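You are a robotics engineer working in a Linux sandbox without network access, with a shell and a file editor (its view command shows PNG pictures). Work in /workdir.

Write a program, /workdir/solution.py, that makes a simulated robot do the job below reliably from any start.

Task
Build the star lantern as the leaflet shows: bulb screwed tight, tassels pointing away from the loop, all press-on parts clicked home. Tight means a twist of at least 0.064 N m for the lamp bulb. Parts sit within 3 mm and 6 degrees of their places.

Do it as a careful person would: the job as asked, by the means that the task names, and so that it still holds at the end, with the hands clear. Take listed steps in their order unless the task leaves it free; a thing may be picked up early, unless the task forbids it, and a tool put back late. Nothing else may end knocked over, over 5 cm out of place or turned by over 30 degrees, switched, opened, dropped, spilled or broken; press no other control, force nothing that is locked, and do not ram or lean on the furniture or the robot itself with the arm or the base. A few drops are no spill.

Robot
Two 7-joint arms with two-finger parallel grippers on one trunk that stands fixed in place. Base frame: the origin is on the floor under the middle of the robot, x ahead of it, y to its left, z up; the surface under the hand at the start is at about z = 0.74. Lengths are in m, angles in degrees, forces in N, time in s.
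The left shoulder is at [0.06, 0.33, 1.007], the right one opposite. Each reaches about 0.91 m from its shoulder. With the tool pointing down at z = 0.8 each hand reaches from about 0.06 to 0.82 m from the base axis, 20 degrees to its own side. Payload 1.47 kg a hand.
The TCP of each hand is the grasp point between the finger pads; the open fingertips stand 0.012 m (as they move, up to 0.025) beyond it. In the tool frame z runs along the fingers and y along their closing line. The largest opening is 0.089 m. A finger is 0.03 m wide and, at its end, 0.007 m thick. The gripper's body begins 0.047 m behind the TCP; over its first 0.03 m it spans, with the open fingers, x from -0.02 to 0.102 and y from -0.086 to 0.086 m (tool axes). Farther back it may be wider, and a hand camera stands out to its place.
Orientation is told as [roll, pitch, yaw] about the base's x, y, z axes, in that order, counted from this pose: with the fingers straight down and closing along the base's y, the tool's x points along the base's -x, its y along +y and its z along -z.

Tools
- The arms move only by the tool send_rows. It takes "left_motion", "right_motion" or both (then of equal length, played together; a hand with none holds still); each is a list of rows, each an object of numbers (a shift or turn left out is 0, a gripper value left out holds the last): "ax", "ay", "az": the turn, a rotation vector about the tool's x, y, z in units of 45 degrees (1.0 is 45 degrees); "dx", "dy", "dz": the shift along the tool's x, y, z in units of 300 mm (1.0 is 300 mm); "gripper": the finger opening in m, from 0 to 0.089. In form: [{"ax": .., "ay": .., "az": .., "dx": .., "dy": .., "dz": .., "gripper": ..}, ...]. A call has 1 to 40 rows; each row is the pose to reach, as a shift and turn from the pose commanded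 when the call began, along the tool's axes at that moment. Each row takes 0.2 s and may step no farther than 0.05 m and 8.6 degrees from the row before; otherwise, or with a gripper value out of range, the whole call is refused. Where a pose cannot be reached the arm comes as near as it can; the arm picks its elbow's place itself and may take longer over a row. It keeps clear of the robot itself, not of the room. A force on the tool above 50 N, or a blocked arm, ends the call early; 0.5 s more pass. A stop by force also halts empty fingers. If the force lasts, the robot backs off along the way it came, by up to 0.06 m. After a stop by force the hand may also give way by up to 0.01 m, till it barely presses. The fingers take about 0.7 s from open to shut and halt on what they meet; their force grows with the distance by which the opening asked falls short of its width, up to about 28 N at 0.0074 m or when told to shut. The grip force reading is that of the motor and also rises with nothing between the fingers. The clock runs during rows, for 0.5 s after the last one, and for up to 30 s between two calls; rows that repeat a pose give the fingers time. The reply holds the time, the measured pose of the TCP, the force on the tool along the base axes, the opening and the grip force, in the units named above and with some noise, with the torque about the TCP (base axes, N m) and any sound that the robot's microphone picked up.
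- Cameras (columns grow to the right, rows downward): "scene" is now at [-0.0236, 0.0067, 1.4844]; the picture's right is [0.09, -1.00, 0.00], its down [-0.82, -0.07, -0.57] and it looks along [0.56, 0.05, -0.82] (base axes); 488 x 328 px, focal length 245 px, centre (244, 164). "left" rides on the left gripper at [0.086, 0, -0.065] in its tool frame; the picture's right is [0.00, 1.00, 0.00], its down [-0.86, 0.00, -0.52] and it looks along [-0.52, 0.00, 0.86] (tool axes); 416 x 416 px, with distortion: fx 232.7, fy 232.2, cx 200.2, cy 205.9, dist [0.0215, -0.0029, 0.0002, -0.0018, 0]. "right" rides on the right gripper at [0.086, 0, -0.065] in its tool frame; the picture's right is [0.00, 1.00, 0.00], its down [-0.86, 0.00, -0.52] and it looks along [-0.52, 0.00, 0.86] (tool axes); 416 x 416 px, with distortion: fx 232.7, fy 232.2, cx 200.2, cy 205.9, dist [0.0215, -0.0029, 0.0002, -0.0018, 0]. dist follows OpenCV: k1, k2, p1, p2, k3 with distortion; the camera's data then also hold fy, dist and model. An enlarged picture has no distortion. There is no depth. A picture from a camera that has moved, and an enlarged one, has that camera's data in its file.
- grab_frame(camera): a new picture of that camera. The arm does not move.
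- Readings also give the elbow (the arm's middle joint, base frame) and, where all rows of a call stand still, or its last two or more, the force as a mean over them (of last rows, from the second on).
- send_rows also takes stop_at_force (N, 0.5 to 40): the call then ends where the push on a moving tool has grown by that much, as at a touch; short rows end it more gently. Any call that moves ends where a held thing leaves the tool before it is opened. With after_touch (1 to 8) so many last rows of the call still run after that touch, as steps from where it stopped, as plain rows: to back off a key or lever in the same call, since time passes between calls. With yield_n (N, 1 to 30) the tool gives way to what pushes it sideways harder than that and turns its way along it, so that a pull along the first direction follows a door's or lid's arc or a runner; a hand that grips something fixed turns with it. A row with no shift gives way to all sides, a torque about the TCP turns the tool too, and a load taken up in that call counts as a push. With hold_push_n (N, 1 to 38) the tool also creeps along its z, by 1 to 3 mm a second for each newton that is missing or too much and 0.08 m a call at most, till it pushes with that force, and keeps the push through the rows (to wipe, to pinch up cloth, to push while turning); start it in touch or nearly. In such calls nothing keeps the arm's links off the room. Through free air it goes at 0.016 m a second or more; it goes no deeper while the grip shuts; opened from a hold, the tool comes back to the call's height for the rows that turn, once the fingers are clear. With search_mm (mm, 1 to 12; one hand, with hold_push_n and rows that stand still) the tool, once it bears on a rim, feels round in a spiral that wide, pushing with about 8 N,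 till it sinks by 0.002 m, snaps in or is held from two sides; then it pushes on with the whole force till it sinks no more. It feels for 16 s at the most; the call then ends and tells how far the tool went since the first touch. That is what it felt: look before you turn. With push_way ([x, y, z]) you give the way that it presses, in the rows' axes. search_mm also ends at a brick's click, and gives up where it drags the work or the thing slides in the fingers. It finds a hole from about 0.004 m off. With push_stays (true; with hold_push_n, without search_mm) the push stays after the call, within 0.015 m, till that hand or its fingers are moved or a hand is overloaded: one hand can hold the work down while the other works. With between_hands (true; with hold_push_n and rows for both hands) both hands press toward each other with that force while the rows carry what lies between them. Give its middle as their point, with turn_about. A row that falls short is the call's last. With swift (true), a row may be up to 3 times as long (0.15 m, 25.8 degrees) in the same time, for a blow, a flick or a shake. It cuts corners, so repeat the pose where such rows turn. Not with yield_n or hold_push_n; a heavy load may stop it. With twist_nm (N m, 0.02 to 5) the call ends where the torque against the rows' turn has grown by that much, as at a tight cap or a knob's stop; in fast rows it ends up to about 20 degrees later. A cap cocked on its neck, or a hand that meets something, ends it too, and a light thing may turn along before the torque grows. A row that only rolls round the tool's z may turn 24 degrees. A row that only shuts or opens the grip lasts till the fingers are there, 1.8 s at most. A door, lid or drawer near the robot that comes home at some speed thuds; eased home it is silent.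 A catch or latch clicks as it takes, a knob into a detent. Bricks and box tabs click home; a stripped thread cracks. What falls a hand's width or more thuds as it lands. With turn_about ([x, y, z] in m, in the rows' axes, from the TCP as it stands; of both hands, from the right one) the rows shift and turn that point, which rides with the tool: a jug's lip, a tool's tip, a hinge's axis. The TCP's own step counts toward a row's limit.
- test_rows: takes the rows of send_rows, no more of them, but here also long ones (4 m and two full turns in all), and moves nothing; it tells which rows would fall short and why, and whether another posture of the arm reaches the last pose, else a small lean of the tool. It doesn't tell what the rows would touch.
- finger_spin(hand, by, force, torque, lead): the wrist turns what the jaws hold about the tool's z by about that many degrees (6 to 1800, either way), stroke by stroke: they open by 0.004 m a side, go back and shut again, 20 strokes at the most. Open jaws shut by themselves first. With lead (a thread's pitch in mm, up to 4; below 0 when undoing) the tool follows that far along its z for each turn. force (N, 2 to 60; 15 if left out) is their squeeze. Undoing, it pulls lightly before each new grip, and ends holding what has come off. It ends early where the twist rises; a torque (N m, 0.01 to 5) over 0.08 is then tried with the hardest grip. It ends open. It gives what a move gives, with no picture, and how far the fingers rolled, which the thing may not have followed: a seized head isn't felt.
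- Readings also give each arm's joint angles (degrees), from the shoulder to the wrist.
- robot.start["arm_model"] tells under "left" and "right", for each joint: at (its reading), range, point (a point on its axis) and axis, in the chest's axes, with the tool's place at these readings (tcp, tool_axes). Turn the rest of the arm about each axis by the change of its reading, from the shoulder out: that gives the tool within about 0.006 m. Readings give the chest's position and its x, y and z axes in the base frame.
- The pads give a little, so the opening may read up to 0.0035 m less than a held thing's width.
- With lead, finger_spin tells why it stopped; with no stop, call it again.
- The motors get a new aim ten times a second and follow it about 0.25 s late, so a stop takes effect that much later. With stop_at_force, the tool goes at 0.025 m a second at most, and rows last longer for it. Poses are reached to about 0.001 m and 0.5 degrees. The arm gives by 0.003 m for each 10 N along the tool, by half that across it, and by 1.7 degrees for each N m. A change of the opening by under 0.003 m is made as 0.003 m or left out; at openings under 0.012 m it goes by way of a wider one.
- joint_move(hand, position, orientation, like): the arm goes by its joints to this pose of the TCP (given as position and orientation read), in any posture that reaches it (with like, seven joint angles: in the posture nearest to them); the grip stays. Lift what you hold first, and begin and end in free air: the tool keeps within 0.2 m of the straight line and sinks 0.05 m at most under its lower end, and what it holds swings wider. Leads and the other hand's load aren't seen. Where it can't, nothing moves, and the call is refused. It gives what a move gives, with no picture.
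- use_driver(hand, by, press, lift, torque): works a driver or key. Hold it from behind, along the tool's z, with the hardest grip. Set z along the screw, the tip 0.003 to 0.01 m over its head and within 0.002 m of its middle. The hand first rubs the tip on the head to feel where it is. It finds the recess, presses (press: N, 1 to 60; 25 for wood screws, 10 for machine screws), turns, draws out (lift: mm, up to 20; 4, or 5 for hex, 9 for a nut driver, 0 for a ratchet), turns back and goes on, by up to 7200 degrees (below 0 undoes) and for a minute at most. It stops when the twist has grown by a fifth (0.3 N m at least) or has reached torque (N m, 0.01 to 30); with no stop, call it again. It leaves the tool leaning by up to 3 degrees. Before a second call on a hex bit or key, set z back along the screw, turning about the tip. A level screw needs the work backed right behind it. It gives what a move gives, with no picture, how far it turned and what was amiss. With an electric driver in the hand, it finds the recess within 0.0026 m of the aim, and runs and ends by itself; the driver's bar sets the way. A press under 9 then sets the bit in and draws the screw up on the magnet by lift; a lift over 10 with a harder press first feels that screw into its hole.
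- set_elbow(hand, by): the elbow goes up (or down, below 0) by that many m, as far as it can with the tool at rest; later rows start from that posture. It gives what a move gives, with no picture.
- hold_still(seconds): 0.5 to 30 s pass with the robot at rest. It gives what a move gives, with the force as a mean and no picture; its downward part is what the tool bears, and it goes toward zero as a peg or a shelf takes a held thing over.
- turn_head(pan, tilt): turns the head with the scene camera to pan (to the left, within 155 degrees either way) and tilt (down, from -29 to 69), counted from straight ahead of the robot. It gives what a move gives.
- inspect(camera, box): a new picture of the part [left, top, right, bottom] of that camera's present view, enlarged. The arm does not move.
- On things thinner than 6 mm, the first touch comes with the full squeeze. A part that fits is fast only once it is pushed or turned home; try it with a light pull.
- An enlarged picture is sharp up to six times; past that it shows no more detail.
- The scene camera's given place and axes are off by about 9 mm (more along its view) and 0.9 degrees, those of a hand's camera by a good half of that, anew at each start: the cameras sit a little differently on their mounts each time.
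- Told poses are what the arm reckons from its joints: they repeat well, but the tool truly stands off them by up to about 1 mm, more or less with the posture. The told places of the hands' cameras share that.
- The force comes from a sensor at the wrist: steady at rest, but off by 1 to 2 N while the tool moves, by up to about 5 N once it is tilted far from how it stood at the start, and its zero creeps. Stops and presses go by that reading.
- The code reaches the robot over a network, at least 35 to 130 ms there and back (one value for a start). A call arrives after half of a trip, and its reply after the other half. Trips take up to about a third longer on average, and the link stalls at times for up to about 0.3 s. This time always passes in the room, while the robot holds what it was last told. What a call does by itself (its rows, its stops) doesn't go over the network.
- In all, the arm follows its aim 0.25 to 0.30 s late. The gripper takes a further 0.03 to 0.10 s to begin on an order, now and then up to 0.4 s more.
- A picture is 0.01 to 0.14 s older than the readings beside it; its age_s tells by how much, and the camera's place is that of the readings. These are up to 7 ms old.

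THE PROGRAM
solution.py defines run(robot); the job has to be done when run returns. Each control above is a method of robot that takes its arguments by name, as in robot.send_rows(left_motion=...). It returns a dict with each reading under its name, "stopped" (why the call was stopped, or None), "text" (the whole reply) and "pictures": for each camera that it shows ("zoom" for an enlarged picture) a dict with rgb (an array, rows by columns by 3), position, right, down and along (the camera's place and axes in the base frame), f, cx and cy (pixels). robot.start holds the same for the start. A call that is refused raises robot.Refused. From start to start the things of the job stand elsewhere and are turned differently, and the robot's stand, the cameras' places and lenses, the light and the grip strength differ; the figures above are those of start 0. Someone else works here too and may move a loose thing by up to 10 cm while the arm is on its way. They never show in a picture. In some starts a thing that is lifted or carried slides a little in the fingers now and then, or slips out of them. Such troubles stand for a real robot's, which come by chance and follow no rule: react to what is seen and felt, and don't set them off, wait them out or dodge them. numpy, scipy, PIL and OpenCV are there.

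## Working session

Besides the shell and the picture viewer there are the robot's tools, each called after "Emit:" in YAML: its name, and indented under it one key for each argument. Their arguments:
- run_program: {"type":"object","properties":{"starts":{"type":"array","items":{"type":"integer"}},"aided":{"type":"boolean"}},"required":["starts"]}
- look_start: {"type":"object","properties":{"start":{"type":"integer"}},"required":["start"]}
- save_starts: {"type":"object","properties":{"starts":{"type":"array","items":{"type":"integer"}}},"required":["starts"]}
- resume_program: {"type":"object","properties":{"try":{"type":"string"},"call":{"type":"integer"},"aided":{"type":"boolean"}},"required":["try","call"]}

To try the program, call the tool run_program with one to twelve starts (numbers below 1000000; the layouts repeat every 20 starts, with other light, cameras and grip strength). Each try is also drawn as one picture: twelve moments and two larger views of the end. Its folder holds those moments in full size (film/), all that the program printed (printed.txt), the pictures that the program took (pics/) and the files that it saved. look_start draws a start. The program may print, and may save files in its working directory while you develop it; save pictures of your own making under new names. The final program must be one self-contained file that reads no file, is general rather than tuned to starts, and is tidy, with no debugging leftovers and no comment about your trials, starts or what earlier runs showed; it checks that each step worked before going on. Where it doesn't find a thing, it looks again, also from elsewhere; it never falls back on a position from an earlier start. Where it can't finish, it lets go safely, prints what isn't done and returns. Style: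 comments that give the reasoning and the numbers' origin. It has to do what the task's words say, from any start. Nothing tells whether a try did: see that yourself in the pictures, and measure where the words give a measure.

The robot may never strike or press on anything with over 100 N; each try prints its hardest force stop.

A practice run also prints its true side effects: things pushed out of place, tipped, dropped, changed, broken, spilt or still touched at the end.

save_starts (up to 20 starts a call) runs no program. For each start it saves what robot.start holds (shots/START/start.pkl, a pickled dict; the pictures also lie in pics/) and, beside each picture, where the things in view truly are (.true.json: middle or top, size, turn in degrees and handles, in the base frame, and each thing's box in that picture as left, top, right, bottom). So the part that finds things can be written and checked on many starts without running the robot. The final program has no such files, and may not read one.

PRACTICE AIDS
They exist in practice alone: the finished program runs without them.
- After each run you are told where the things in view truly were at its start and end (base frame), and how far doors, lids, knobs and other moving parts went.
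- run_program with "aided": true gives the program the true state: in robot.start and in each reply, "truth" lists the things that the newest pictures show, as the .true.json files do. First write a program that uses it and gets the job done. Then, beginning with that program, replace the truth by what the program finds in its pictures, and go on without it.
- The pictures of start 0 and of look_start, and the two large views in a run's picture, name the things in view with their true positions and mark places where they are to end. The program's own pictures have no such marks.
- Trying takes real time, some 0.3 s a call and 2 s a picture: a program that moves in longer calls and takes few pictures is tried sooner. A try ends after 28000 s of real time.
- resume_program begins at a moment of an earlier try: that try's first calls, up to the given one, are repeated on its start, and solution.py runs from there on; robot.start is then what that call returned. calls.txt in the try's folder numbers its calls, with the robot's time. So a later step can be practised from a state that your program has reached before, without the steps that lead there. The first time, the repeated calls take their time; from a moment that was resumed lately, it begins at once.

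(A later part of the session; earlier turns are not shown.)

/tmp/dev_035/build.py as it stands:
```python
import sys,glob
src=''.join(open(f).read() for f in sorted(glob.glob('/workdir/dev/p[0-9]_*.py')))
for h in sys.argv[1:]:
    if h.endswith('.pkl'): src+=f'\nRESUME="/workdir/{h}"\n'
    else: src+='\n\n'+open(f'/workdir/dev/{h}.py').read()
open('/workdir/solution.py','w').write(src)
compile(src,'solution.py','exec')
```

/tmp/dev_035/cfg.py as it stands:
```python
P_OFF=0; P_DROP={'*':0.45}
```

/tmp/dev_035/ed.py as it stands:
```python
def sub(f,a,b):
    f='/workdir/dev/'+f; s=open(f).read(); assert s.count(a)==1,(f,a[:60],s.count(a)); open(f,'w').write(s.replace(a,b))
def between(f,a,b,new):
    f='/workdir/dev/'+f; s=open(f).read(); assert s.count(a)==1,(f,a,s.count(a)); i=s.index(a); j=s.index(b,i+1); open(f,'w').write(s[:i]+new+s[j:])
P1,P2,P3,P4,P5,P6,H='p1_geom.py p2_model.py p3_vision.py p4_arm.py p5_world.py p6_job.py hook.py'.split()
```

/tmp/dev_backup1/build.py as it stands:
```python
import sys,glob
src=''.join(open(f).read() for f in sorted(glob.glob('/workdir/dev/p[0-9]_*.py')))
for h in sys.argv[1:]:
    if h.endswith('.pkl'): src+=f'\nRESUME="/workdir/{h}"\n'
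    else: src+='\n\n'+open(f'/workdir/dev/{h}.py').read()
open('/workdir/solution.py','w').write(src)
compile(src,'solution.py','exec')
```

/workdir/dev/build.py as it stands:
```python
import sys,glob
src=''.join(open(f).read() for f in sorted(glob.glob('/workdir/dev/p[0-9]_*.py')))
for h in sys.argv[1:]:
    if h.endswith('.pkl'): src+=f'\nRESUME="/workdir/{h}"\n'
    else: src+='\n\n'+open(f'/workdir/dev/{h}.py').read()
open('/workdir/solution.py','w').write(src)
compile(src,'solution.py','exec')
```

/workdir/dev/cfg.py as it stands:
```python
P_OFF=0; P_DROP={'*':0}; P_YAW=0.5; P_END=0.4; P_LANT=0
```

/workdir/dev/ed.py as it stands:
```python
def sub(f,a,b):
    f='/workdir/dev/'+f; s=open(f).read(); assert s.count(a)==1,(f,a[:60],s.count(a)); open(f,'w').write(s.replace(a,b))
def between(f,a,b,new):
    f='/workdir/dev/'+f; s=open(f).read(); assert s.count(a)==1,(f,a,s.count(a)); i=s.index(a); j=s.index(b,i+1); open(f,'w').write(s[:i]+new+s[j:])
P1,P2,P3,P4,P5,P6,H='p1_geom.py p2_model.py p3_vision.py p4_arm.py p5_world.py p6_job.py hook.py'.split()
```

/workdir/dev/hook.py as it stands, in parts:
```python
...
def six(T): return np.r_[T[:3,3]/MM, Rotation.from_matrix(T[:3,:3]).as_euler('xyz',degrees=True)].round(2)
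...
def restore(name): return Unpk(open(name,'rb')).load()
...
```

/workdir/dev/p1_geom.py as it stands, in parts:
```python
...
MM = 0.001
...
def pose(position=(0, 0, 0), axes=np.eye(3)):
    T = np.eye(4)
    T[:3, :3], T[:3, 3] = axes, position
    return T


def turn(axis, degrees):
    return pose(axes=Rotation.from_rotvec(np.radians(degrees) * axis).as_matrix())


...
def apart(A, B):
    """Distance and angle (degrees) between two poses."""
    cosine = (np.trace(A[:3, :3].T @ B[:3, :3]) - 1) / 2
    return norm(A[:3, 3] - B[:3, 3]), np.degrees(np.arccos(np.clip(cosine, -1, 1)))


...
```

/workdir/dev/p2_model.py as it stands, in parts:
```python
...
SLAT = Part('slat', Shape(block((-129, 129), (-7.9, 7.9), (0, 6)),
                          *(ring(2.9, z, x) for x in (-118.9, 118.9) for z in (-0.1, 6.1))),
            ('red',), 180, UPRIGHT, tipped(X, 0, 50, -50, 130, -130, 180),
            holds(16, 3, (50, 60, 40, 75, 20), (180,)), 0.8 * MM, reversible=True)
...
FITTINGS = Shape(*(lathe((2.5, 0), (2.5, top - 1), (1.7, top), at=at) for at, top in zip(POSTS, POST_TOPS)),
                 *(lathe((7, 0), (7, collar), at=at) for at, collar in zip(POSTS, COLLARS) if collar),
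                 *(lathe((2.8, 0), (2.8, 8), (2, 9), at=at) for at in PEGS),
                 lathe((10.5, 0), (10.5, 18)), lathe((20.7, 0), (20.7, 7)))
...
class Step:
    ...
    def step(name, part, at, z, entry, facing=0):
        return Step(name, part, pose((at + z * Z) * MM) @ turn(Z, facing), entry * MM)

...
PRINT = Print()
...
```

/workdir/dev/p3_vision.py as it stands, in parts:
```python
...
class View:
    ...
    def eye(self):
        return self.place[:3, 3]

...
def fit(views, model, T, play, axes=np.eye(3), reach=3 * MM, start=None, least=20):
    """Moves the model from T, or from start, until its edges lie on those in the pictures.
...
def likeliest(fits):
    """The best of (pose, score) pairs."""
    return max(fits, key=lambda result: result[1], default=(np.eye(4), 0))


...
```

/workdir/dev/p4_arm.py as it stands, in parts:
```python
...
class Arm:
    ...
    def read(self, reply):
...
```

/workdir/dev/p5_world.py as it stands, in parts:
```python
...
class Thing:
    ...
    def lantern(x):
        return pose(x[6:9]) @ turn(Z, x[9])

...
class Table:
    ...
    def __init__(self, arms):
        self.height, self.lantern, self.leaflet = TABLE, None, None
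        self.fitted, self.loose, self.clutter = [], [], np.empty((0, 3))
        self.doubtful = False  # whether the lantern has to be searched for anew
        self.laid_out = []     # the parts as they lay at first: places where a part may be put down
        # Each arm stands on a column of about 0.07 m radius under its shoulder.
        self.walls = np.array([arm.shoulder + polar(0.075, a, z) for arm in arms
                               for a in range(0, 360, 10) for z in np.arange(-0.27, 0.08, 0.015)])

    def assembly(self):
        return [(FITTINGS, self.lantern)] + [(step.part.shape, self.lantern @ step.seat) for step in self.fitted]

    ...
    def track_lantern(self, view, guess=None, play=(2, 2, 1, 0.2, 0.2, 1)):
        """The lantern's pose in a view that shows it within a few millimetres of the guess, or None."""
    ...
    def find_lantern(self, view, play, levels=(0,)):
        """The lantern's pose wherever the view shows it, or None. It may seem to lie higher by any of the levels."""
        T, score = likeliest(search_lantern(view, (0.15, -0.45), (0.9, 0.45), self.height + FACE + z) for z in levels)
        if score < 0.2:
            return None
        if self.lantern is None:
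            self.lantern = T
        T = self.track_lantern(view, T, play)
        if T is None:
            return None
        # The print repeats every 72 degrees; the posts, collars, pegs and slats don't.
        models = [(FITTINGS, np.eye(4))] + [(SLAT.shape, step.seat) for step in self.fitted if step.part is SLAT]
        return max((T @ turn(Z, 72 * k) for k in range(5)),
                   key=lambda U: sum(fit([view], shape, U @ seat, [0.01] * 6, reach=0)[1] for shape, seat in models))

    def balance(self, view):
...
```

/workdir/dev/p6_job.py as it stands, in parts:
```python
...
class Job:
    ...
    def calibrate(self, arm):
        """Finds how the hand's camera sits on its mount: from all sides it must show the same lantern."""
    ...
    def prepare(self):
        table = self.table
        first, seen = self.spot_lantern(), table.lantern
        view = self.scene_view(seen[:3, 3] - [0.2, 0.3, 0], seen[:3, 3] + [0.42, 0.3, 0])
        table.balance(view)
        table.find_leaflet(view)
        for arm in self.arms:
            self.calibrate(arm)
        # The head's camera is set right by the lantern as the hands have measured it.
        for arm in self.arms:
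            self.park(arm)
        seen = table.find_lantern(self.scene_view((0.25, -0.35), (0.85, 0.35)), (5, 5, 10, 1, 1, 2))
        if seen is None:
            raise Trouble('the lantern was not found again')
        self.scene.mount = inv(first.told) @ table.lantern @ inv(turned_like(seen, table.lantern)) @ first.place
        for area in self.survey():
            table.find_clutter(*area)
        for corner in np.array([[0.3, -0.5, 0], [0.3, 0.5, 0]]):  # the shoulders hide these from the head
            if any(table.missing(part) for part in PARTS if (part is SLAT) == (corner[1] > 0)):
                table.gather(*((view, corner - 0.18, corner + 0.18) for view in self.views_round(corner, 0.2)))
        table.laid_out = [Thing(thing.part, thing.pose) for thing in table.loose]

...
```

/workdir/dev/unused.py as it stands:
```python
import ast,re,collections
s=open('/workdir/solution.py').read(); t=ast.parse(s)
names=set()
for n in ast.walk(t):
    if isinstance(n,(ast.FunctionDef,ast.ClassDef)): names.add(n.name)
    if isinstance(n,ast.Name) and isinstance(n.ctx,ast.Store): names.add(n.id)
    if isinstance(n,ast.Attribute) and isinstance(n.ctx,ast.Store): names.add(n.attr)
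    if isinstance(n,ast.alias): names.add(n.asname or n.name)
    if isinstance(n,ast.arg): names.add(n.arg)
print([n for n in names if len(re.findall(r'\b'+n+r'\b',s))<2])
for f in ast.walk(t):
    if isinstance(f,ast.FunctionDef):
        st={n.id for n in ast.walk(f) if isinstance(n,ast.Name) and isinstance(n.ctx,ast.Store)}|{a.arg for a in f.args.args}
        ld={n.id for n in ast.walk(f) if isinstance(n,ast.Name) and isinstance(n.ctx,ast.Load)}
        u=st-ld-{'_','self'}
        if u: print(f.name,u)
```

```bash
cd /workdir && grep finger_spin runs/043_start33/calls.log runs/043_start11/calls.log | cut -c1-420; grep -h finger_spin runs/040_start1*/calls.txt | cut -c1-300 | head -20
cat > dev/t17.py <<'E'
exec(open('/workdir/dev/off.py').read())
import re
run=sys.argv[1]
jobs=sorted(glob.glob(f'{run}/job*.pkl'))
for f in sorted(glob.glob(f'{run}/v*_check.pkl'))[:int(sys.argv[2])]:
    n=int(re.search(r'v(\d+)_',f).group(1)); js=[j for j in jobs if int(j[-7:-4])>=n]
    if not js: break
    j=restore(js[0]); j0=restore([j for j in jobs if int(j[-7:-4])<n][-1]); t=j.table; t.fitted=j0.table.fitted
    v,items=restore(f); base=v.blockers[:2]; out=[]; t0=time.time()
    for k in range(-4,5):
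        U=t.lantern@turn(Z,9*k); v.blockers=base+[(s,U@inv(t.lantern)@T) for s,T in t.assembly()]
        out.append(fit([v],PRINT,U,(2,2,1,.2,.2,1),reach=4*MM)[1])
    print(f[-14:],len(t.fitted),np.array(out),f'{time.time()-t0:.1f}')
E
python dev/t17.py runs/043_start33 20; python dev/t17.py runs/043_start11 20
```

```text
runs/043_start33/calls.log:68 157.4 finger_spin left [517.3  51.7 802.6] [0.4, 0.1, -0.1] F[0.0, -0.1, -0.1] T[0.01, -0.01, 0.0] gap 0.0377   ''  360.0
runs/043_start33/calls.log:69 192.2 finger_spin left [517.   52.7 800.3] [0.3, -0.4, 59.3] F[0.1, -0.2, 0.2] T[0.02, 0.01, 0.0] gap 0.0377  the twist at the wrist rose to the torque asked for ''  314.0
runs/043_start11/calls.log:68 160.6 finger_spin left [517.2  50.7 801.4] [0.2, 0.1, 59.6] F[0.0, 0.1, -0.1] T[-0.03, 0.01, 0.01] gap 0.0376   ''  360.0
runs/043_start11/calls.log:69 195.6 finger_spin left [517.2  50.7 799.1] [0.5, 0.2, 128.5] F[0.7, -0.7, 0.1] T[0.11, 0.11, 0.0] gap 0.0376  the twist at the wrist rose to the torque asked for ''  322.0
67 150.8 s finger_spin
68 186.6 s finger_spin
137 327.0 s finger_spin
138 362.6 s finger_spin
74 174.9 s finger_spin
75 211.5 s finger_spin
68 153.2 s finger_spin
69 188.8 s finger_spin
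65 141.4 s finger_spin
66 176.7 s finger_spin
v060_check.pkl 0 [0.73 0.7  0.7  0.72 0.99 0.74 0.74 0.75 0.73] 0.3
v071_check.pkl 0 [0.6  0.56 0.56 0.98 0.56 0.6  0.62 0.61 0.59] 0.3
v097_check.pkl 1 [0.71 0.7  0.72 0.96 0.71 0.71 0.7  0.72 0.71] 0.3
v159_check.pkl 2 [0.64 0.65 0.65 0.94 0.64 0.66 0.67 0.65 0.65] 0.5
v177_check.pkl 3 [0.69 0.69 0.68 0.91 0.7  0.69 0.7  0.68 0.68] 0.5
v220_check.pkl 4 [0.71 0.72 0.75 0.87 0.77 0.74 0.72 0.7  0.71] 0.5
v604_check.pkl 5 [0.74 0.74 0.74 0.85 0.79 0.76 0.75 0.73 0.73] 0.6
v624_check.pkl 6 [0.66 0.61 0.62 0.8  0.71 0.63 0.61 0.65 0.66] 0.3
v646_check.pkl 7 [0.73 0.74 0.75 0.81 0.84 0.78 0.72 0.77 0.78] 0.6
v682_check.pkl 8 [0.85 0.83 0.87 0.9  0.89 0.8  0.84 0.75 0.8 ] 0.4
v060_check.pkl 0 [0.74 0.71 0.71 0.72 0.95 0.76 0.74 0.75 0.74] 0.3
v071_check.pkl 0 [0.53 0.51 0.51 0.51 0.87 0.53 0.55 0.55 0.53] 0.3
v101_check.pkl 1 [0.68 0.69 0.71 0.7  0.98 0.69 0.69 0.69 0.68] 0.3
v134_check.pkl 2 [0.63 0.63 0.67 0.71 0.84 0.72 0.69 0.64 0.63] 0.4
v177_check.pkl 3 [0.64 0.65 0.65 0.65 0.84 0.63 0.65 0.65 0.64] 0.7
v195_check.pkl 4 [0.67 0.67 0.7  0.72 0.86 0.73 0.72 0.69 0.69] 0.9
v244_check.pkl 5 [0.7  0.71 0.71 0.71 0.89 0.71 0.72 0.71 0.7 ] 1.0
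v266_check.pkl 6 [0.82 0.83 0.76 0.75 0.97 0.72 0.75 0.72 0.7 ] 0.4
v296_check.pkl 7 [0.71 0.72 0.73 0.75 0.91 0.75 0.72 0.75 0.75] 0.5
v318_check.pkl 8 [0.74 0.73 0.73 0.75 0.85 0.76 0.73 0.74 0.73] 0.3
v347_check.pkl 9 [0.62 0.64 0.65 0.7  0.97 0.69 0.62 0.61 0.7 ] 0.5
v365_check.pkl 10 [0.79 0.78 0.78 0.83 0.85 0.75 0.73 0.72 0.72] 0.4
v392_check.pkl 11 [0.82 0.85 0.84 0.84 0.91 0.84 0.84 0.8  0.77] 0.4
v415_check.pkl 12 [0.72 0.71 0.71 0.75 0.93 0.79 0.75 0.77 0.77] 0.6
v440_check.pkl 13 [0.67 0.62 0.6  0.67 0.92 0.7  0.62 0.63 0.67] 0.8
v492_check.pkl 14 [0.77 0.78 0.77 0.76 0.91 0.74 0.73 0.76 0.74] 0.6
```

```bash
cd /workdir && cat > /tmp/e.py <<'E'
exec(open('/workdir/dev/ed.py').read())
between(P5,'''    def track_lantern(''','''    def find_lantern(''','''    def track_lantern(self, view, guess=None, play=(2, 2, 1, 0.2, 0.2, 1)):
        """The lantern's pose in a view that shows it within a few millimetres of the guess, or None."""
        def fitted(U):
            view.blockers = others + [(shape, U @ inv(self.lantern) @ T) for shape, T in self.assembly()]
            return fit([view], PRINT, U, play, reach=2 * max(play[:2]) * MM)

        others = view.blockers
        T, found = fitted(self.lantern if guess is None else guess)
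        # It may have turned, as when the bulb gets tight, so that each dot passes for a neighbour.
        rivals = [fitted(T @ turn(Z, angle)) for angle in range(-36, 36, 9) if angle]
        T, found = likeliest([(T, found)] + [rival for rival in rivals if rival[1] > found + 0.06])
        view.blockers = others
        return T if found > 0.55 else None

''')
E
python /tmp/e.py
cat > dev/t18.py <<'E'
exec(open('/workdir/dev/off.py').read())
import re
run=sys.argv[1]
jobs=sorted(glob.glob(f'{run}/job*.pkl'))
for f in sorted(glob.glob(f'{run}/v*_check.pkl'))[:int(sys.argv[2])]:
    n=int(re.search(r'v(\d+)_',f).group(1)); js=[j for j in jobs if int(j[-7:-4])>=n]
    if not js: break
    j=restore(js[0]); j0=restore([j for j in jobs if int(j[-7:-4])<n][-1]); t=j.table; t.fitted=j0.table.fitted
    v,items=restore(f); v.blockers=v.blockers[:2]; t0=time.time(); true=t.lantern
    t.lantern=pose([.04,-.03,0])@true@turn(Z,14)
    T0=t.track_lantern(v)
    T=t.find_lantern(v,(3,3,1,.2,.2,2))
    models = [(FITTINGS, np.eye(4))] + [(SLAT.shape, step.seat) for step in t.fitted if step.part is SLAT]
    sc=[sum(fit([v], shape, true@turn(Z,72*k) @ seat, [0.01] * 6, reach=0)[1] for shape, seat in models) for k in range(5)]
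    print(f[-14:],len(t.fitted),T0 is None,None if T is None else six(inv(true)@T).round(1),np.array(sc),f'{time.time()-t0:.1f}')
E
python dev/t18.py runs/043_start11 20
```

```text
v060_check.pkl 0 True [ 0.9 -0.4 -0.2  0.  -0.1  0.3] [0.49 0.4  0.4  0.45 0.41] 1.0
v071_check.pkl 0 True [-0. -0.  0. -0. -0. -0.] [0.75 0.48 0.54 0.54 0.51] 1.0
v101_check.pkl 1 True [-0.  -0.  -0.   0.1 -0.  -0. ] [0.52 0.34 0.4  0.36 0.29] 0.9
v134_check.pkl 2 True [-0.   0.   0.1  0.  -0.1  0. ] [0.47 0.33 0.38 0.36 0.3 ] 1.2
v177_check.pkl 3 True [-0.   0.   0.1  0.  -0.1  0. ] [1.24 0.58 0.67 0.72 0.59] 1.6
v195_check.pkl 4 True [-0.  -0.   0.1  0.  -0.1  0. ] [1.5  0.92 0.87 1.4  0.8 ] 1.4
v244_check.pkl 5 True [-0.  -0.   0.1 -0.  -0.1 -0. ] [2.37 1.33 1.53 1.71 1.42] 1.7
v266_check.pkl 6 True [ 0.1  0.   0.1 -0.  -0.   0. ] [3.4  1.94 2.54 2.35 2.12] 1.5
v296_check.pkl 7 True [-0.1 -0.  -0.   0.  -0.1 -0. ] [2.78 1.65 2.48 2.13 1.87] 1.9
v318_check.pkl 8 True None [1.9  1.21 1.26 1.51 1.11] 1.0
v347_check.pkl 9 True [-0. -0.  0.  0. -0.  0.] [3.52 2.27 2.44 2.79 2.04] 1.8
v365_check.pkl 10 True None [2.42 1.53 1.8  1.85 1.43] 1.1
v392_check.pkl 11 True None [1.34 0.78 1.1  1.01 0.88] 0.6
v415_check.pkl 12 True [ 0.   0.   0.1  0.1 -0.1 -0. ] [2.9  2.05 2.25 2.2  1.99] 1.9
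v440_check.pkl 13 True [-0.1 -0.1  0.   0.1 -0.1 -0. ] [2.83 2.08 2.24 2.3  2.13] 2.3
v492_check.pkl 14 True [-0.1 -0.2  0.2  0.1 -0.2 -0. ] [2.34 1.75 1.82 2.06 1.56] 1.6
```

```bash
cd /workdir && cat > /tmp/e.py <<'E'
exec(open('/workdir/dev/ed.py').read())
sub(P5,'''        # The print repeats every 72 degrees; the posts, collars, pegs and slats don't.
        models = [(FITTINGS, np.eye(4))] + [(SLAT.shape, step.seat) for step in self.fitted if step.part is SLAT]
        return max((T @ turn(Z, 72 * k) for k in range(5)),
                   key=lambda U: sum(fit([view], shape, U @ seat, [0.01] * 6, reach=0)[1] for shape, seat in models))
''','''        # The print repeats every 72 degrees; the posts, collars, pegs and slats don't. Once its turn has been
        # measured, it takes clear evidence to believe in a wholly different one.
        models = [(FITTINGS, np.eye(4))] + [(SLAT.shape, step.seat) for step in self.fitted if step.part is SLAT]
        return max((T @ turn(Z, 72 * k) for k in range(5)),
                   key=lambda U: sum(fit([view], shape, U @ seat, [0.01] * 6, reach=0)[1] for shape, seat in models)
                   + 0.12 * (self.measured and apart(U, self.lantern)[1] < 36))
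''')
sub(P5,'''        self.doubtful = False  # whether the lantern has to be searched for anew
''','''        self.measured = False  # whether both hands have measured the lantern
        self.doubtful = False  # whether it has to be searched for anew
''')
sub(P6,'''            self.calibrate(arm)
        # The head''','''            self.calibrate(arm)
        table.measured = True
        # The head''')
E
python /tmp/e.py; echo "Table.measured=True" >> dev/off.py
echo "P_OFF=0; P_DROP={'*':0}; P_YAW=0; P_END=0; P_LANT=0.35" > dev/cfg.py
python dev/build.py hook inj cfg && awk 'length>120' dev/p[0-9]*.py; cat dev/sum.py
```

```text
# python dev/sum.py RUN... : one line per attempt
import sys,re
for r in sys.argv[1:]:
    print('##',r); line=''
    for l in open(f'/workdir/runs/{r}/log.txt'):
        m=re.match(r'\[(\d+) (\d+)s\] +(.*)',l)
        if not m: print(l.rstrip()); continue
        n,t,s=m.groups(); w=s.split(); num=lambda x:[float(v) for v in re.findall(r'-?\d+\.?\d*',x)]
        if w[0]=='=====': print(line); line=f"{n} {s[6:s.index(' real')]}:"
        elif w[0]=='plan': g=num(s[s.index('grip'):]); line+=f" {'L' if ' left ' in s else 'R'}{'TURN' if 'TURN' in s else ''}(ln{g[4]:.0f},t{g[6]:.0f})"
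        elif w[0]=='held': c=num(s[s.index('change'):]); line+=f" h{w[1][1:4]}"+(f"~{max(map(abs,c[:3])):.0f}mm/{max(map(abs,c[3:6])):.0f}" if max(map(abs,c[:6]))>2.5 else '')
        elif w[0]=='lower' and w[1]=='False': line+=f" v{num(s)[2]:.1f}"
        elif w[0]=='check': c=num(s[s.index(' 0.'):]); line+=f" ok{c[0]:.2f}/{c[1]:.2f}".replace('0.','.')+(f"z{c[4]:.1f}" if 'slat' not in s else '')
        elif w[0]=='heard:': line+=' *'+' '.join(w[1:])
        elif w[0]=='bear': line+=f" b{w[1]}"
        elif w[0]=='search': line+=' S('+' '.join(w[1:])+')'
        elif w[0]=='lantern' and (float(w[1])<.7 or max(map(abs,num(s)[1:]))>3): line+=f" LANT{w[1]}/{max(map(abs,num(s)[1:])):.0f}"
        elif w[0]=='TROUBLE': line+=' !!'+' '.join(x for x in w[1:] if not x[0].isdigit() or '.' not in x)[:70]
        elif w[0]=='hunt': line+=' hunt('+(' '.join(f'{v:.0f}' for v in num(s[s.index('->'):s.index('best')])))+(' IN' if 'in place' in s else '')+' '+s[s.index('best')+5:][:4]+')'
        elif w[0]=='lost': line+=' lost:'+','.join(w[1:])
        elif w[0]=='close': line+=f' close{w[1]}/{w[2][2:]}'
        elif w[0]=='laid': line+=' laid'+str([int(v) for v in num(s)]).replace(', ',' ')
        elif w[0]=='gathered': line+=' G'+str(len(re.findall(r"\('",s)))+s[s.index('missing')+7:].replace("'",'').replace(' ','').replace('[]','')
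        elif w[0] in('FINAL','end','Traceback','INJECT'): line+=('\n' if w[0]!='INJECT' else ' ')+s
    print(line)
```

Emit:
run_program:
  starts: [33,26,28]
  aided: true

```text
start 33: the program ran to its end; ended at 1023 s after 579 calls; force stops 0; side effects: none; picture: runs/044_start33/film.png
truly, at the start (base frame, m): lantern back middle [0.529, 0.05, 0.766], turned -90.0 degrees; star slat middle [0.482, 0.243, 0.743], turned 1.0 degrees; star slat middle [0.491, 0.287, 0.757], turned 2.0 degrees; star slat middle [0.479, 0.351, 0.757], turned 0.0 degrees; star slat middle [0.484, 0.408, 0.757], turned -4.0 degrees; star slat middle [0.518, 0.471, 0.757], turned -4.0 degrees; spacer bead middle [0.357, -0.314, 0.749], turned -35.0 degrees; rosette middle [0.497, -0.171, 0.748], turned 98.0 degrees; rosette middle [0.385, -0.182, 0.748], turned 179.0 degrees; rosette middle [0.406, -0.257, 0.748], turned -103.0 degrees; rosette middle [0.565, -0.226, 0.748], turned -115.0 degrees; rosette middle [0.325, -0.049, 0.75], turned -178.0 degrees; lamp bulb middle [0.394, -0.129, 0.752], turned -2.0 degrees; lamp shade middle [0.556, -0.307, 0.764], turned 40.0 degrees; centre star middle [0.29, -0.156, 0.747], turned -38.0 degrees; tassel middle [0.647, -0.216, 0.749], turned 156.0 degrees
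truly, at the end (base frame, m): lantern back middle [0.529, 0.052, 0.766], turned -92.0 degrees; star slat middle [0.531, 0.089, 0.753], turned -19.0 degrees; star slat middle [0.487, 0.03, 0.759], turned -55.0 degrees; star slat middle [0.557, 0.051, 0.765], turned -92.0 degrees; star slat middle [0.487, 0.076, 0.771], turned 53.0 degrees; star slat middle [0.529, 0.015, 0.777], turned 16.0 degrees; rosette middle [0.419, 0.128, 0.77], turned 148.0 degrees; rosette middle [0.553, -0.068, 0.777], turned 148.0 degrees; rosette middle [0.415, -0.019, 0.789], turned -122.0 degrees; rosette middle [0.56, 0.17, 0.783], turned -1.0 degrees; rosette middle [0.643, 0.049, 0.789], turned -92.0 degrees; lamp bulb middle [0.518, 0.052, 0.774], turned 95.0 degrees; lamp shade middle [0.518, 0.052, 0.782], turned -92.0 degrees; centre star middle [0.516, 0.053, 0.812], turned 53.0 degrees; tassel middle [0.356, 0.086, 0.753], turned -92.0 degrees; tassel middle [0.354, 0.026, 0.753], turned -92.0 degrees
slat 5: the slat slipped out of the fingers
rosette 5: the lantern is not where it was
tassel 1: the lantern is not where it was
The lantern is built.

start 26: the program ran to its end; ended at 892 s after 494 calls; force stops 0; side effects: none; picture: runs/044_start26/film.png
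truly, at the start (base frame, m): lantern back middle [0.529, 0.05, 0.766], turned -90.0 degrees; star slat middle [0.481, 0.25, 0.752], turned -4.0 degrees; star slat middle [0.488, 0.306, 0.757], turned 0.0 degrees; star slat middle [0.487, 0.365, 0.757], turned 0.0 degrees; star slat middle [0.484, 0.411, 0.757], turned -2.0 degrees; star slat middle [0.526, 0.452, 0.757], turned 2.0 degrees; spacer bead middle [0.427, -0.348, 0.749], turned -112.0 degrees; rosette middle [0.669, -0.208, 0.748], turned 28.0 degrees; rosette middle [0.318, 0.051, 0.75], turned 63.0 degrees; rosette middle [0.456, -0.249, 0.748], turned -43.0 degrees; rosette middle [0.509, -0.146, 0.748], turned -17.0 degrees; rosette middle [0.341, -0.081, 0.75], turned 12.0 degrees; lamp bulb middle [0.277, -0.033, 0.752], turned 68.0 degrees; lamp shade middle [0.572, -0.431, 0.764], turned -74.0 degrees; centre star middle [0.364, -0.437, 0.747], turned 151.0 degrees; tassel middle [0.363, -0.234, 0.749], turned -153.0 degrees
truly, at the end (base frame, m): lantern back middle [0.529, 0.052, 0.766], turned -91.0 degrees; star slat middle [0.53, 0.089, 0.753], turned -19.0 degrees; star slat middle [0.486, 0.03, 0.759], turned -55.0 degrees; star slat middle [0.557, 0.052, 0.765], turned -91.0 degrees; star slat middle [0.486, 0.075, 0.771], turned 53.0 degrees; star slat middle [0.529, 0.015, 0.777], turned 17.0 degrees; rosette middle [0.558, 0.17, 0.783], turned -1.0 degrees; rosette middle [0.418, 0.127, 0.77], turned 89.0 degrees; rosette middle [0.415, -0.02, 0.789], turned -62.0 degrees; rosette middle [0.643, 0.05, 0.789], turned -61.0 degrees; rosette middle [0.554, -0.068, 0.777], turned -30.0 degrees; lamp bulb middle [0.518, 0.052, 0.774], turned 99.0 degrees; lamp shade middle [0.518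, 0.052, 0.782], turned 164.0 degrees; centre star middle [0.52, 0.052, 0.812], turned -91.0 degrees; tassel middle [0.355, 0.085, 0.753], turned -92.0 degrees; tassel middle [0.354, 0.024, 0.753], turned -91.0 degrees
slat 4: the lantern is not where it was
The lantern is built.

start 28: the program ran to its end; ended at 946 s after 555 calls; force stops 0; side effects: none; picture: runs/044_start28/film.png
truly, at the start (base frame, m): lantern back middle [0.529, 0.05, 0.766], turned -90.0 degrees; star slat middle [0.585, 0.261, 0.755], turned -1.0 degrees; star slat middle [0.518, 0.302, 0.757], turned -3.0 degrees; star slat middle [0.487, 0.365, 0.757], turned 0.0 degrees; star slat middle [0.475, 0.408, 0.757], turned 3.0 degrees; star slat middle [0.529, 0.498, 0.743], turned -16.0 degrees; spacer bead middle [0.428, -0.189, 0.749], turned -55.0 degrees; rosette middle [0.327, -0.451, 0.748], turned -19.0 degrees; rosette middle [0.324, -0.051, 0.75], turned 110.0 degrees; rosette middle [0.382, -0.174, 0.748], turned -32.0 degrees; rosette middle [0.512, -0.296, 0.748], turned 125.0 degrees; rosette middle [0.689, -0.201, 0.748], turned 13.0 degrees; lamp bulb middle [0.711, -0.263, 0.752], turned 16.0 degrees; lamp shade middle [0.571, -0.445, 0.764], turned 32.0 degrees; centre star middle [0.493, -0.171, 0.747], turned 170.0 degrees; tassel middle [0.392, -0.338, 0.749], turned 165.0 degrees
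truly, at the end (base frame, m): lantern back middle [0.53, 0.052, 0.766], turned -90.0 degrees; star slat middle [0.531, 0.089, 0.753], turned 161.0 degrees; star slat middle [0.487, 0.029, 0.759], turned -54.0 degrees; star slat middle [0.558, 0.051, 0.765], turned -90.0 degrees; star slat middle [0.488, 0.075, 0.771], turned -126.0 degrees; star slat middle [0.53, 0.015, 0.777], turned 18.0 degrees; spacer bead middle [0.644, 0.051, 0.765], turned 18.0 degrees; rosette middle [0.417, -0.021, 0.789], turned 0.0 degrees; rosette middle [0.644, 0.051, 0.789], turned -1.0 degrees; rosette middle [0.418, 0.126, 0.77], turned -60.0 degrees; rosette middle [0.558, 0.171, 0.783], turned -91.0 degrees; rosette middle [0.557, -0.067, 0.777], turned 30.0 degrees; lamp bulb middle [0.519, 0.052, 0.774], turned -86.0 degrees; lamp shade middle [0.519, 0.052, 0.782], turned -89.0 degrees; centre star middle [0.519, 0.05, 0.812], turned -162.0 degrees; tassel middle [0.356, 0.023, 0.753], turned -91.0 degrees
slat 1: the slat slipped out of the fingers
rosette 5: the lantern is not where it was
tassel 1: the lantern is not where it was
The lantern is built.
```

```bash
cd /workdir && python dev/build.py && python dev/sum.py 044_start33 044_start26 044_start28 | cut -c1-330
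```

```text
## 044_start33
 G16
38 bulb: L(ln64,t26) h.96 v6.9 ok.83/.93z5.9 LANT0.59/1 LANT0.61/2 ok.90/.90z0.2
71 shade: R(ln64,t26) h.92 v3.2 b16 ok.87/.87z0.1 v5.5 *snap b42
112 slat 1: L(ln0,t2) L(ln0,t3) h.90 LANT0.68/1 LANT0.66/0 ok.77/.71
134 slat 2: L(ln0,t0) v-0.0 INJECT lantern [ -4. -57.   0.] 8 h.88 LANT0.68/56 h.90 LANT0.66/0 v2.4 LANT0.69/0 ok.68/.78
155 slat 3: L(ln0,t1) h.88 ok.71/.76
173 slat 4: L(ln0,t0) INJECT lantern [-47. -12.   0.] -15 h.92 LANT0.71/42 h.93 ok.72/.74
193 bead: R(ln-16,t16) h.88 LANT0.69/2 v35.6 h.87 v36.5 S(-0.9 -3.7 -33.8 F0 6s stopped in row 3 (right hand): it sank and bears again, or is held from two sides; the com) ok.87/.87z1.4
220 slat 5: L(ln0,t0) *thud !!the slat slipped out of the fingers read
234 slat 5: hunt(468 308 753 0 -0 3 0.86) L(ln0,t0) h.92 v1.6 ok.73/.73
259 rosette 1: R(ln16,t16) h.76~4mm/3 v8.9 h.77 v4.0 h.71 *snap b16 ok.92/.93z1.9
292 rosette 2: R(ln0,t0) INJECT lantern [-13. -21.   0.] 6 h.76 LANT0.65/20 h.77 v3.3 h.80 *snap b16 ok.89/.90z0.7
317 rosette 3: R(ln-8,t8) h.72 LANT0.67/0 v3.6 h.75 *snap b16 LANT0.68/0 ok.87/.87z0.0
341 rosette 4: R(ln16,t17) INJECT lantern [-45. -33.   0.] -20 h.82 LANT0.72/46 h.81 v3.6 h.76 *snap b16 ok.88/.89z1.5
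369 rosette 5: R(ln-8,t7) INJECT lantern [-26.  23.   0.] -8 h.76 !!the lantern is not where it was see_lantern
382 rosette 5: v4.5 laid[407 -258 742 0 0 168 8] hunt(407 -257 740 1 -1 -13 0.81) R(ln-8,t7) h.74 v3.5 h.74 *snap b16 ok.86/.86z0.6
421 star: R(ln-8,t9) close0.13/2 hunt(320 -225 741 0 1 122 0.81) R(ln-8,t9) h.80 LANT0.67/0 v5.5 h.81 *snap b16 ok.88/.88z2.3
457 tassel 1: R(ln-8,t8) INJECT lantern [-22.  34.   0.] -16 h.83 !!the lantern is not where it was see_lantern
474 tassel 1: v1.8 laid[367 -213 745 0 0 58 8] hunt(368 -214 746 -3 -3 63 0.74) hunt(367 -215 746 -1 0 62 0.79) R(ln-8,t8) h.83 LANT0.68/0 v8.7 h.83 LANT0.68/0 v2.9 h.81 b16 LANT0.68/0 ok.86/.86z1.6 v3.8 *snap b42
539 tassel 2: R(ln-8,t8) INJECT lantern [  6. -26.   0.] -18 h.81 LANT0.79/23 h.82 v2.6 h.80 b16 ok.85/.85z1.3 v3.5 *snap b42
FINAL bulb:[0,0,0] shade:[0,0,1] slat 1:[0,0,0]y1 slat 2:[1,-1,0]y1 slat 3:[0,0,0]y0 slat 4:[-1,0,0]y1 bead:[0,1,0] slat 5:[0,0,0]y0 rosette 1:[0,1,-1]y0 rosette 2:[-1,-1,-2]y0 rosette 3:[1,0,-1]y0 rosette 4:[-1,0,-1]y1 rosette 5:[1,-1,-1]y0 star:[-2,1,2]y1 tassel 1:[0,-2,-1]y0 tassel 2:[3,58,-1]y0
end real 1160
## 044_start26
 G16
38 bulb: L(ln64,t26) h.94 v7.2 ok.86/.90z5.9 LANT0.62/1 LANT0.57/2 ok.83/.83z0.3
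70 shade: R(ln64,t27) h.92 v2.9 b16 ok.90/.90z-0.8 v5.5 *snap b42
114 slat 1: L(ln0,t4) h.88 LANT0.61/1 v2.2 LANT0.65/0 ok.73/.71
134 slat 2: L(ln0,t0) h.88 LANT0.62/0 v2.4 LANT0.68/0 ok.71/.76
152 slat 3: L(ln0,t1) INJECT lantern [-47.  10.   0.] 4 h.90 LANT0.68/46 h.86 LANT0.69/0 ok.70/.77
172 slat 4: L(ln0,t1) INJECT lantern [-27.  22.   0.] -9 h.92 !!the lantern is not where it was see_lantern
184 slat 4: v4.1 laid[489 307 754 0 0 180 0] hunt(490 306 753 -0 -0 0 0.87) L(ln0,t0) h.86 v1.7 ok.81/.69
219 bead: R(ln-16,t16) h.88 v2.9 ok.90/.89z1.0
239 slat 5: L(ln0,t1) h.86~3mm/5 v3.2 ok.72/.72
259 rosette 1: R(ln-16,t16) INJECT lantern [-10. -33.   0.] -2 h.78 LANT0.68/34 h.71 LANT0.68/0 v3.9 h.74 *snap b16 LANT0.62/1 ok.91/.91z1.1
288 rosette 2: L(ln-8,t8) h.76 v3.7 h.76 *snap b16 ok.89/.89z0.1
313 rosette 3: R(ln-8,t7) close0.03/2 hunt(353 -52 743 -0 -0 104 0.84) R(ln8,t8) h.74 *snap v3.2 ok.92/.93z1.6
346 rosette 4: R(ln16,t16) h.82 v3.2 h.78 *snap b16 ok.93/.93z1.4
371 rosette 5: R(ln-8,t8) INJECT lantern [-0. 23.  0.] -16 h.73 LANT0.72/22 h.75 v9.8 h.78 v9.8 *snap S(-0.3 -0.4 -7.5 F1 3s stopped in row 3 (right hand): it sank and bears again, or is held from two sides; the com) ok.86/.86z1.0
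399 star: R(ln-8,t7) h.91 LANT0.65/1 v4.6 h.91 *snap b16 LANT0.67/0 ok.94/.94z2.3
421 tassel 1: R(ln16,t16) h.84 v2.8 h.78 b16 ok.87/.87z2.1 v3.3 *snap b42
455 tassel 2: R(ln-8,t8) INJECT lantern [-12. -29.   0.] 3 h.87~3mm/1 LANT0.72/29 h.85 v2.2 h.85 b16 ok.88/.88z1.4 v3.5 *snap b42
FINAL bulb:[0,0,0] shade:[0,0,1] slat 1:[-1,0,0]y0 slat 2:[0,0,0]y0 slat 3:[0,0,0]y0 slat 4:[-1,0,0]y0 bead:[-1,0,0] slat 5:[0,0,0]y0 rosette 1:[0,0,-1]y0 rosette 2:[0,0,-2]y0 rosette 3:[-1,-1,-1]y1 rosette 4:[-1,0,-1]y0 rosette 5:[-1,0,-1]y-1 star:[2,0,2]y0 tassel 1:[0,0,-1]y-1 tassel 2:[1,60,-1]y-1
end real 991
## 044_start28
 G16
38 bulb: R(ln64,t26) INJECT lantern [-23.  12.   0.] 14 h.94 LANT0.76/19 h.93 v7.6 ok.90/.94z6.2 LANT0.57/1 LANT0.54/1 ok.96/.95z-0.9
77 shade: R(ln64,t26) h.90 v2.1 b16 LANT0.69/0 ok.91/.91z0.5 v5.1 *snap b42
117 slat 1: L(ln0,t5) h.91~6mm/5 LANT0.59/1 !!the slat slipped out of the fingers read
134 slat 1: hunt(542 132 750 -1 -0 159 0.88) L(ln0,t1) h.90 LANT0.58/0 v2.9 LANT0.66/0 ok.73/.69
159 slat 2: L(ln0,t1) INJECT lantern [-51.   5.   0.] 14 h.91 LANT0.56/48 h.90 LANT0.61/0 v1.7 ok.66/.74
179 slat 3: L(ln0,t0) INJECT lantern [ -1. -42.   0.] 7 h.89 LANT0.73/42 h.89 LANT0.69/0 v1.2 ok.68/.73
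199 slat 4: L(ln0,t0) h.86 v2.1 ok.74/.71
219 bead: R(ln-16,t16) h.88 v2.6 ok.90/.90z1.4
239 slat 5: L(ln0,t0) v0.5 INJECT lantern [ 2. 52.  0.] 6 h.90 LANT0.72/53 h.88 v1.9 ok.76/.77
266 rosette 1: R(ln16,t16) h.83~3mm/3 v4.0 h.80 *snap b16 ok.93/.93z0.8
293 rosette 2: R(ln-8,t7) h.78 v3.3 h.79 *snap b16 ok.89/.88z0.3
315 rosette 3: R(ln-16,t16) INJECT lantern [32. 42.  0.] -19 h.71 LANT0.65/50 h.74 LANT0.69/0 v3.7 h.71 *snap b16 LANT0.67/0 ok.93/.93z0.5
343 rosette 4: R(ln16,t16) h.85 v3.6 h.83 *snap b16 LANT0.67/0 ok.93/.94z1.3
366 rosette 5: R(ln-16,t16) INJECT lantern [-21.  46.   0.] -19 h.74 !!the lantern is not where it was see_lantern
379 rosette 5: v4.1 laid[382 -174 741 0 0 178 16] hunt(381 -175 740 -1 -0 59 0.85) R(ln-8,t8) h.75 v3.7 h.75 *snap b16 LANT0.69/0 ok.92/.92z1.0
419 star: R(ln0,t0) h.86 LANT0.66/1 v4.9 h.87 *snap b16 LANT0.67/0 ok.93/.93z2.2
443 tassel 1: R(ln-8,t8) INJECT lantern [-21.  39.   0.] -10 h.81~1mm/4 !!the lantern is not where it was see_lantern
456 tassel 1: v3.1 laid[535 -461 745 0 0 25 6] hunt(537 -461 746 -1 0 28 0.86) R(ln0,t1) h.85 v8.6 h.84 v8.3 h.86 b16 ok.77/.78z5.7 v3.1 *snap b42
517 tassel 2: R(ln-8,t8) h.83 v2.3 h.82 b16 ok.88/.88z0.9 v3.2 *snap b42
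FINAL bulb:[0,0,0] shade:[0,0,1] slat 1:[0,0,0]y-1t180 slat 2:[-1,0,0]y0 slat 3:[0,-1,0]y0 slat 4:[0,0,0]y0 bead:[0,-1,0] slat 5:[-1,0,0]y0 rosette 1:[0,-1,-1]y-1 rosette 2:[0,1,-2]y0 rosette 3:[-1,0,-1]y0 rosette 4:[0,0,-1]y-1 rosette 5:[-1,0,-1]y0 star:[0,-2,2]y0 tassel 1:[1,-59,-1]y-1 tassel 2:[1,1,-1]y-1
end real 1064
```

```bash
cd /workdir && python dev/build.py && python dev/unused.py; awk 'length>120' solution.py; cp solution.py keep/v2.py; tail -12 solution.py
```

```text
[]
outline {'eye'}
    return False


def run(robot):
    job = Job(robot)
    if persist('looking about', 3, job.prepare):
        for step in STEPS:
            if not persist(step.name, 15, job.fit_part, step, job.link.snaps):
                break
    persist('withdrawing', 3, job.withdraw)
    undone = [step.name for step in STEPS if step not in job.table.fitted or step in job.askew]
    print('Not done: ' + ', '.join(undone) if undone else 'The lantern is built.')
```

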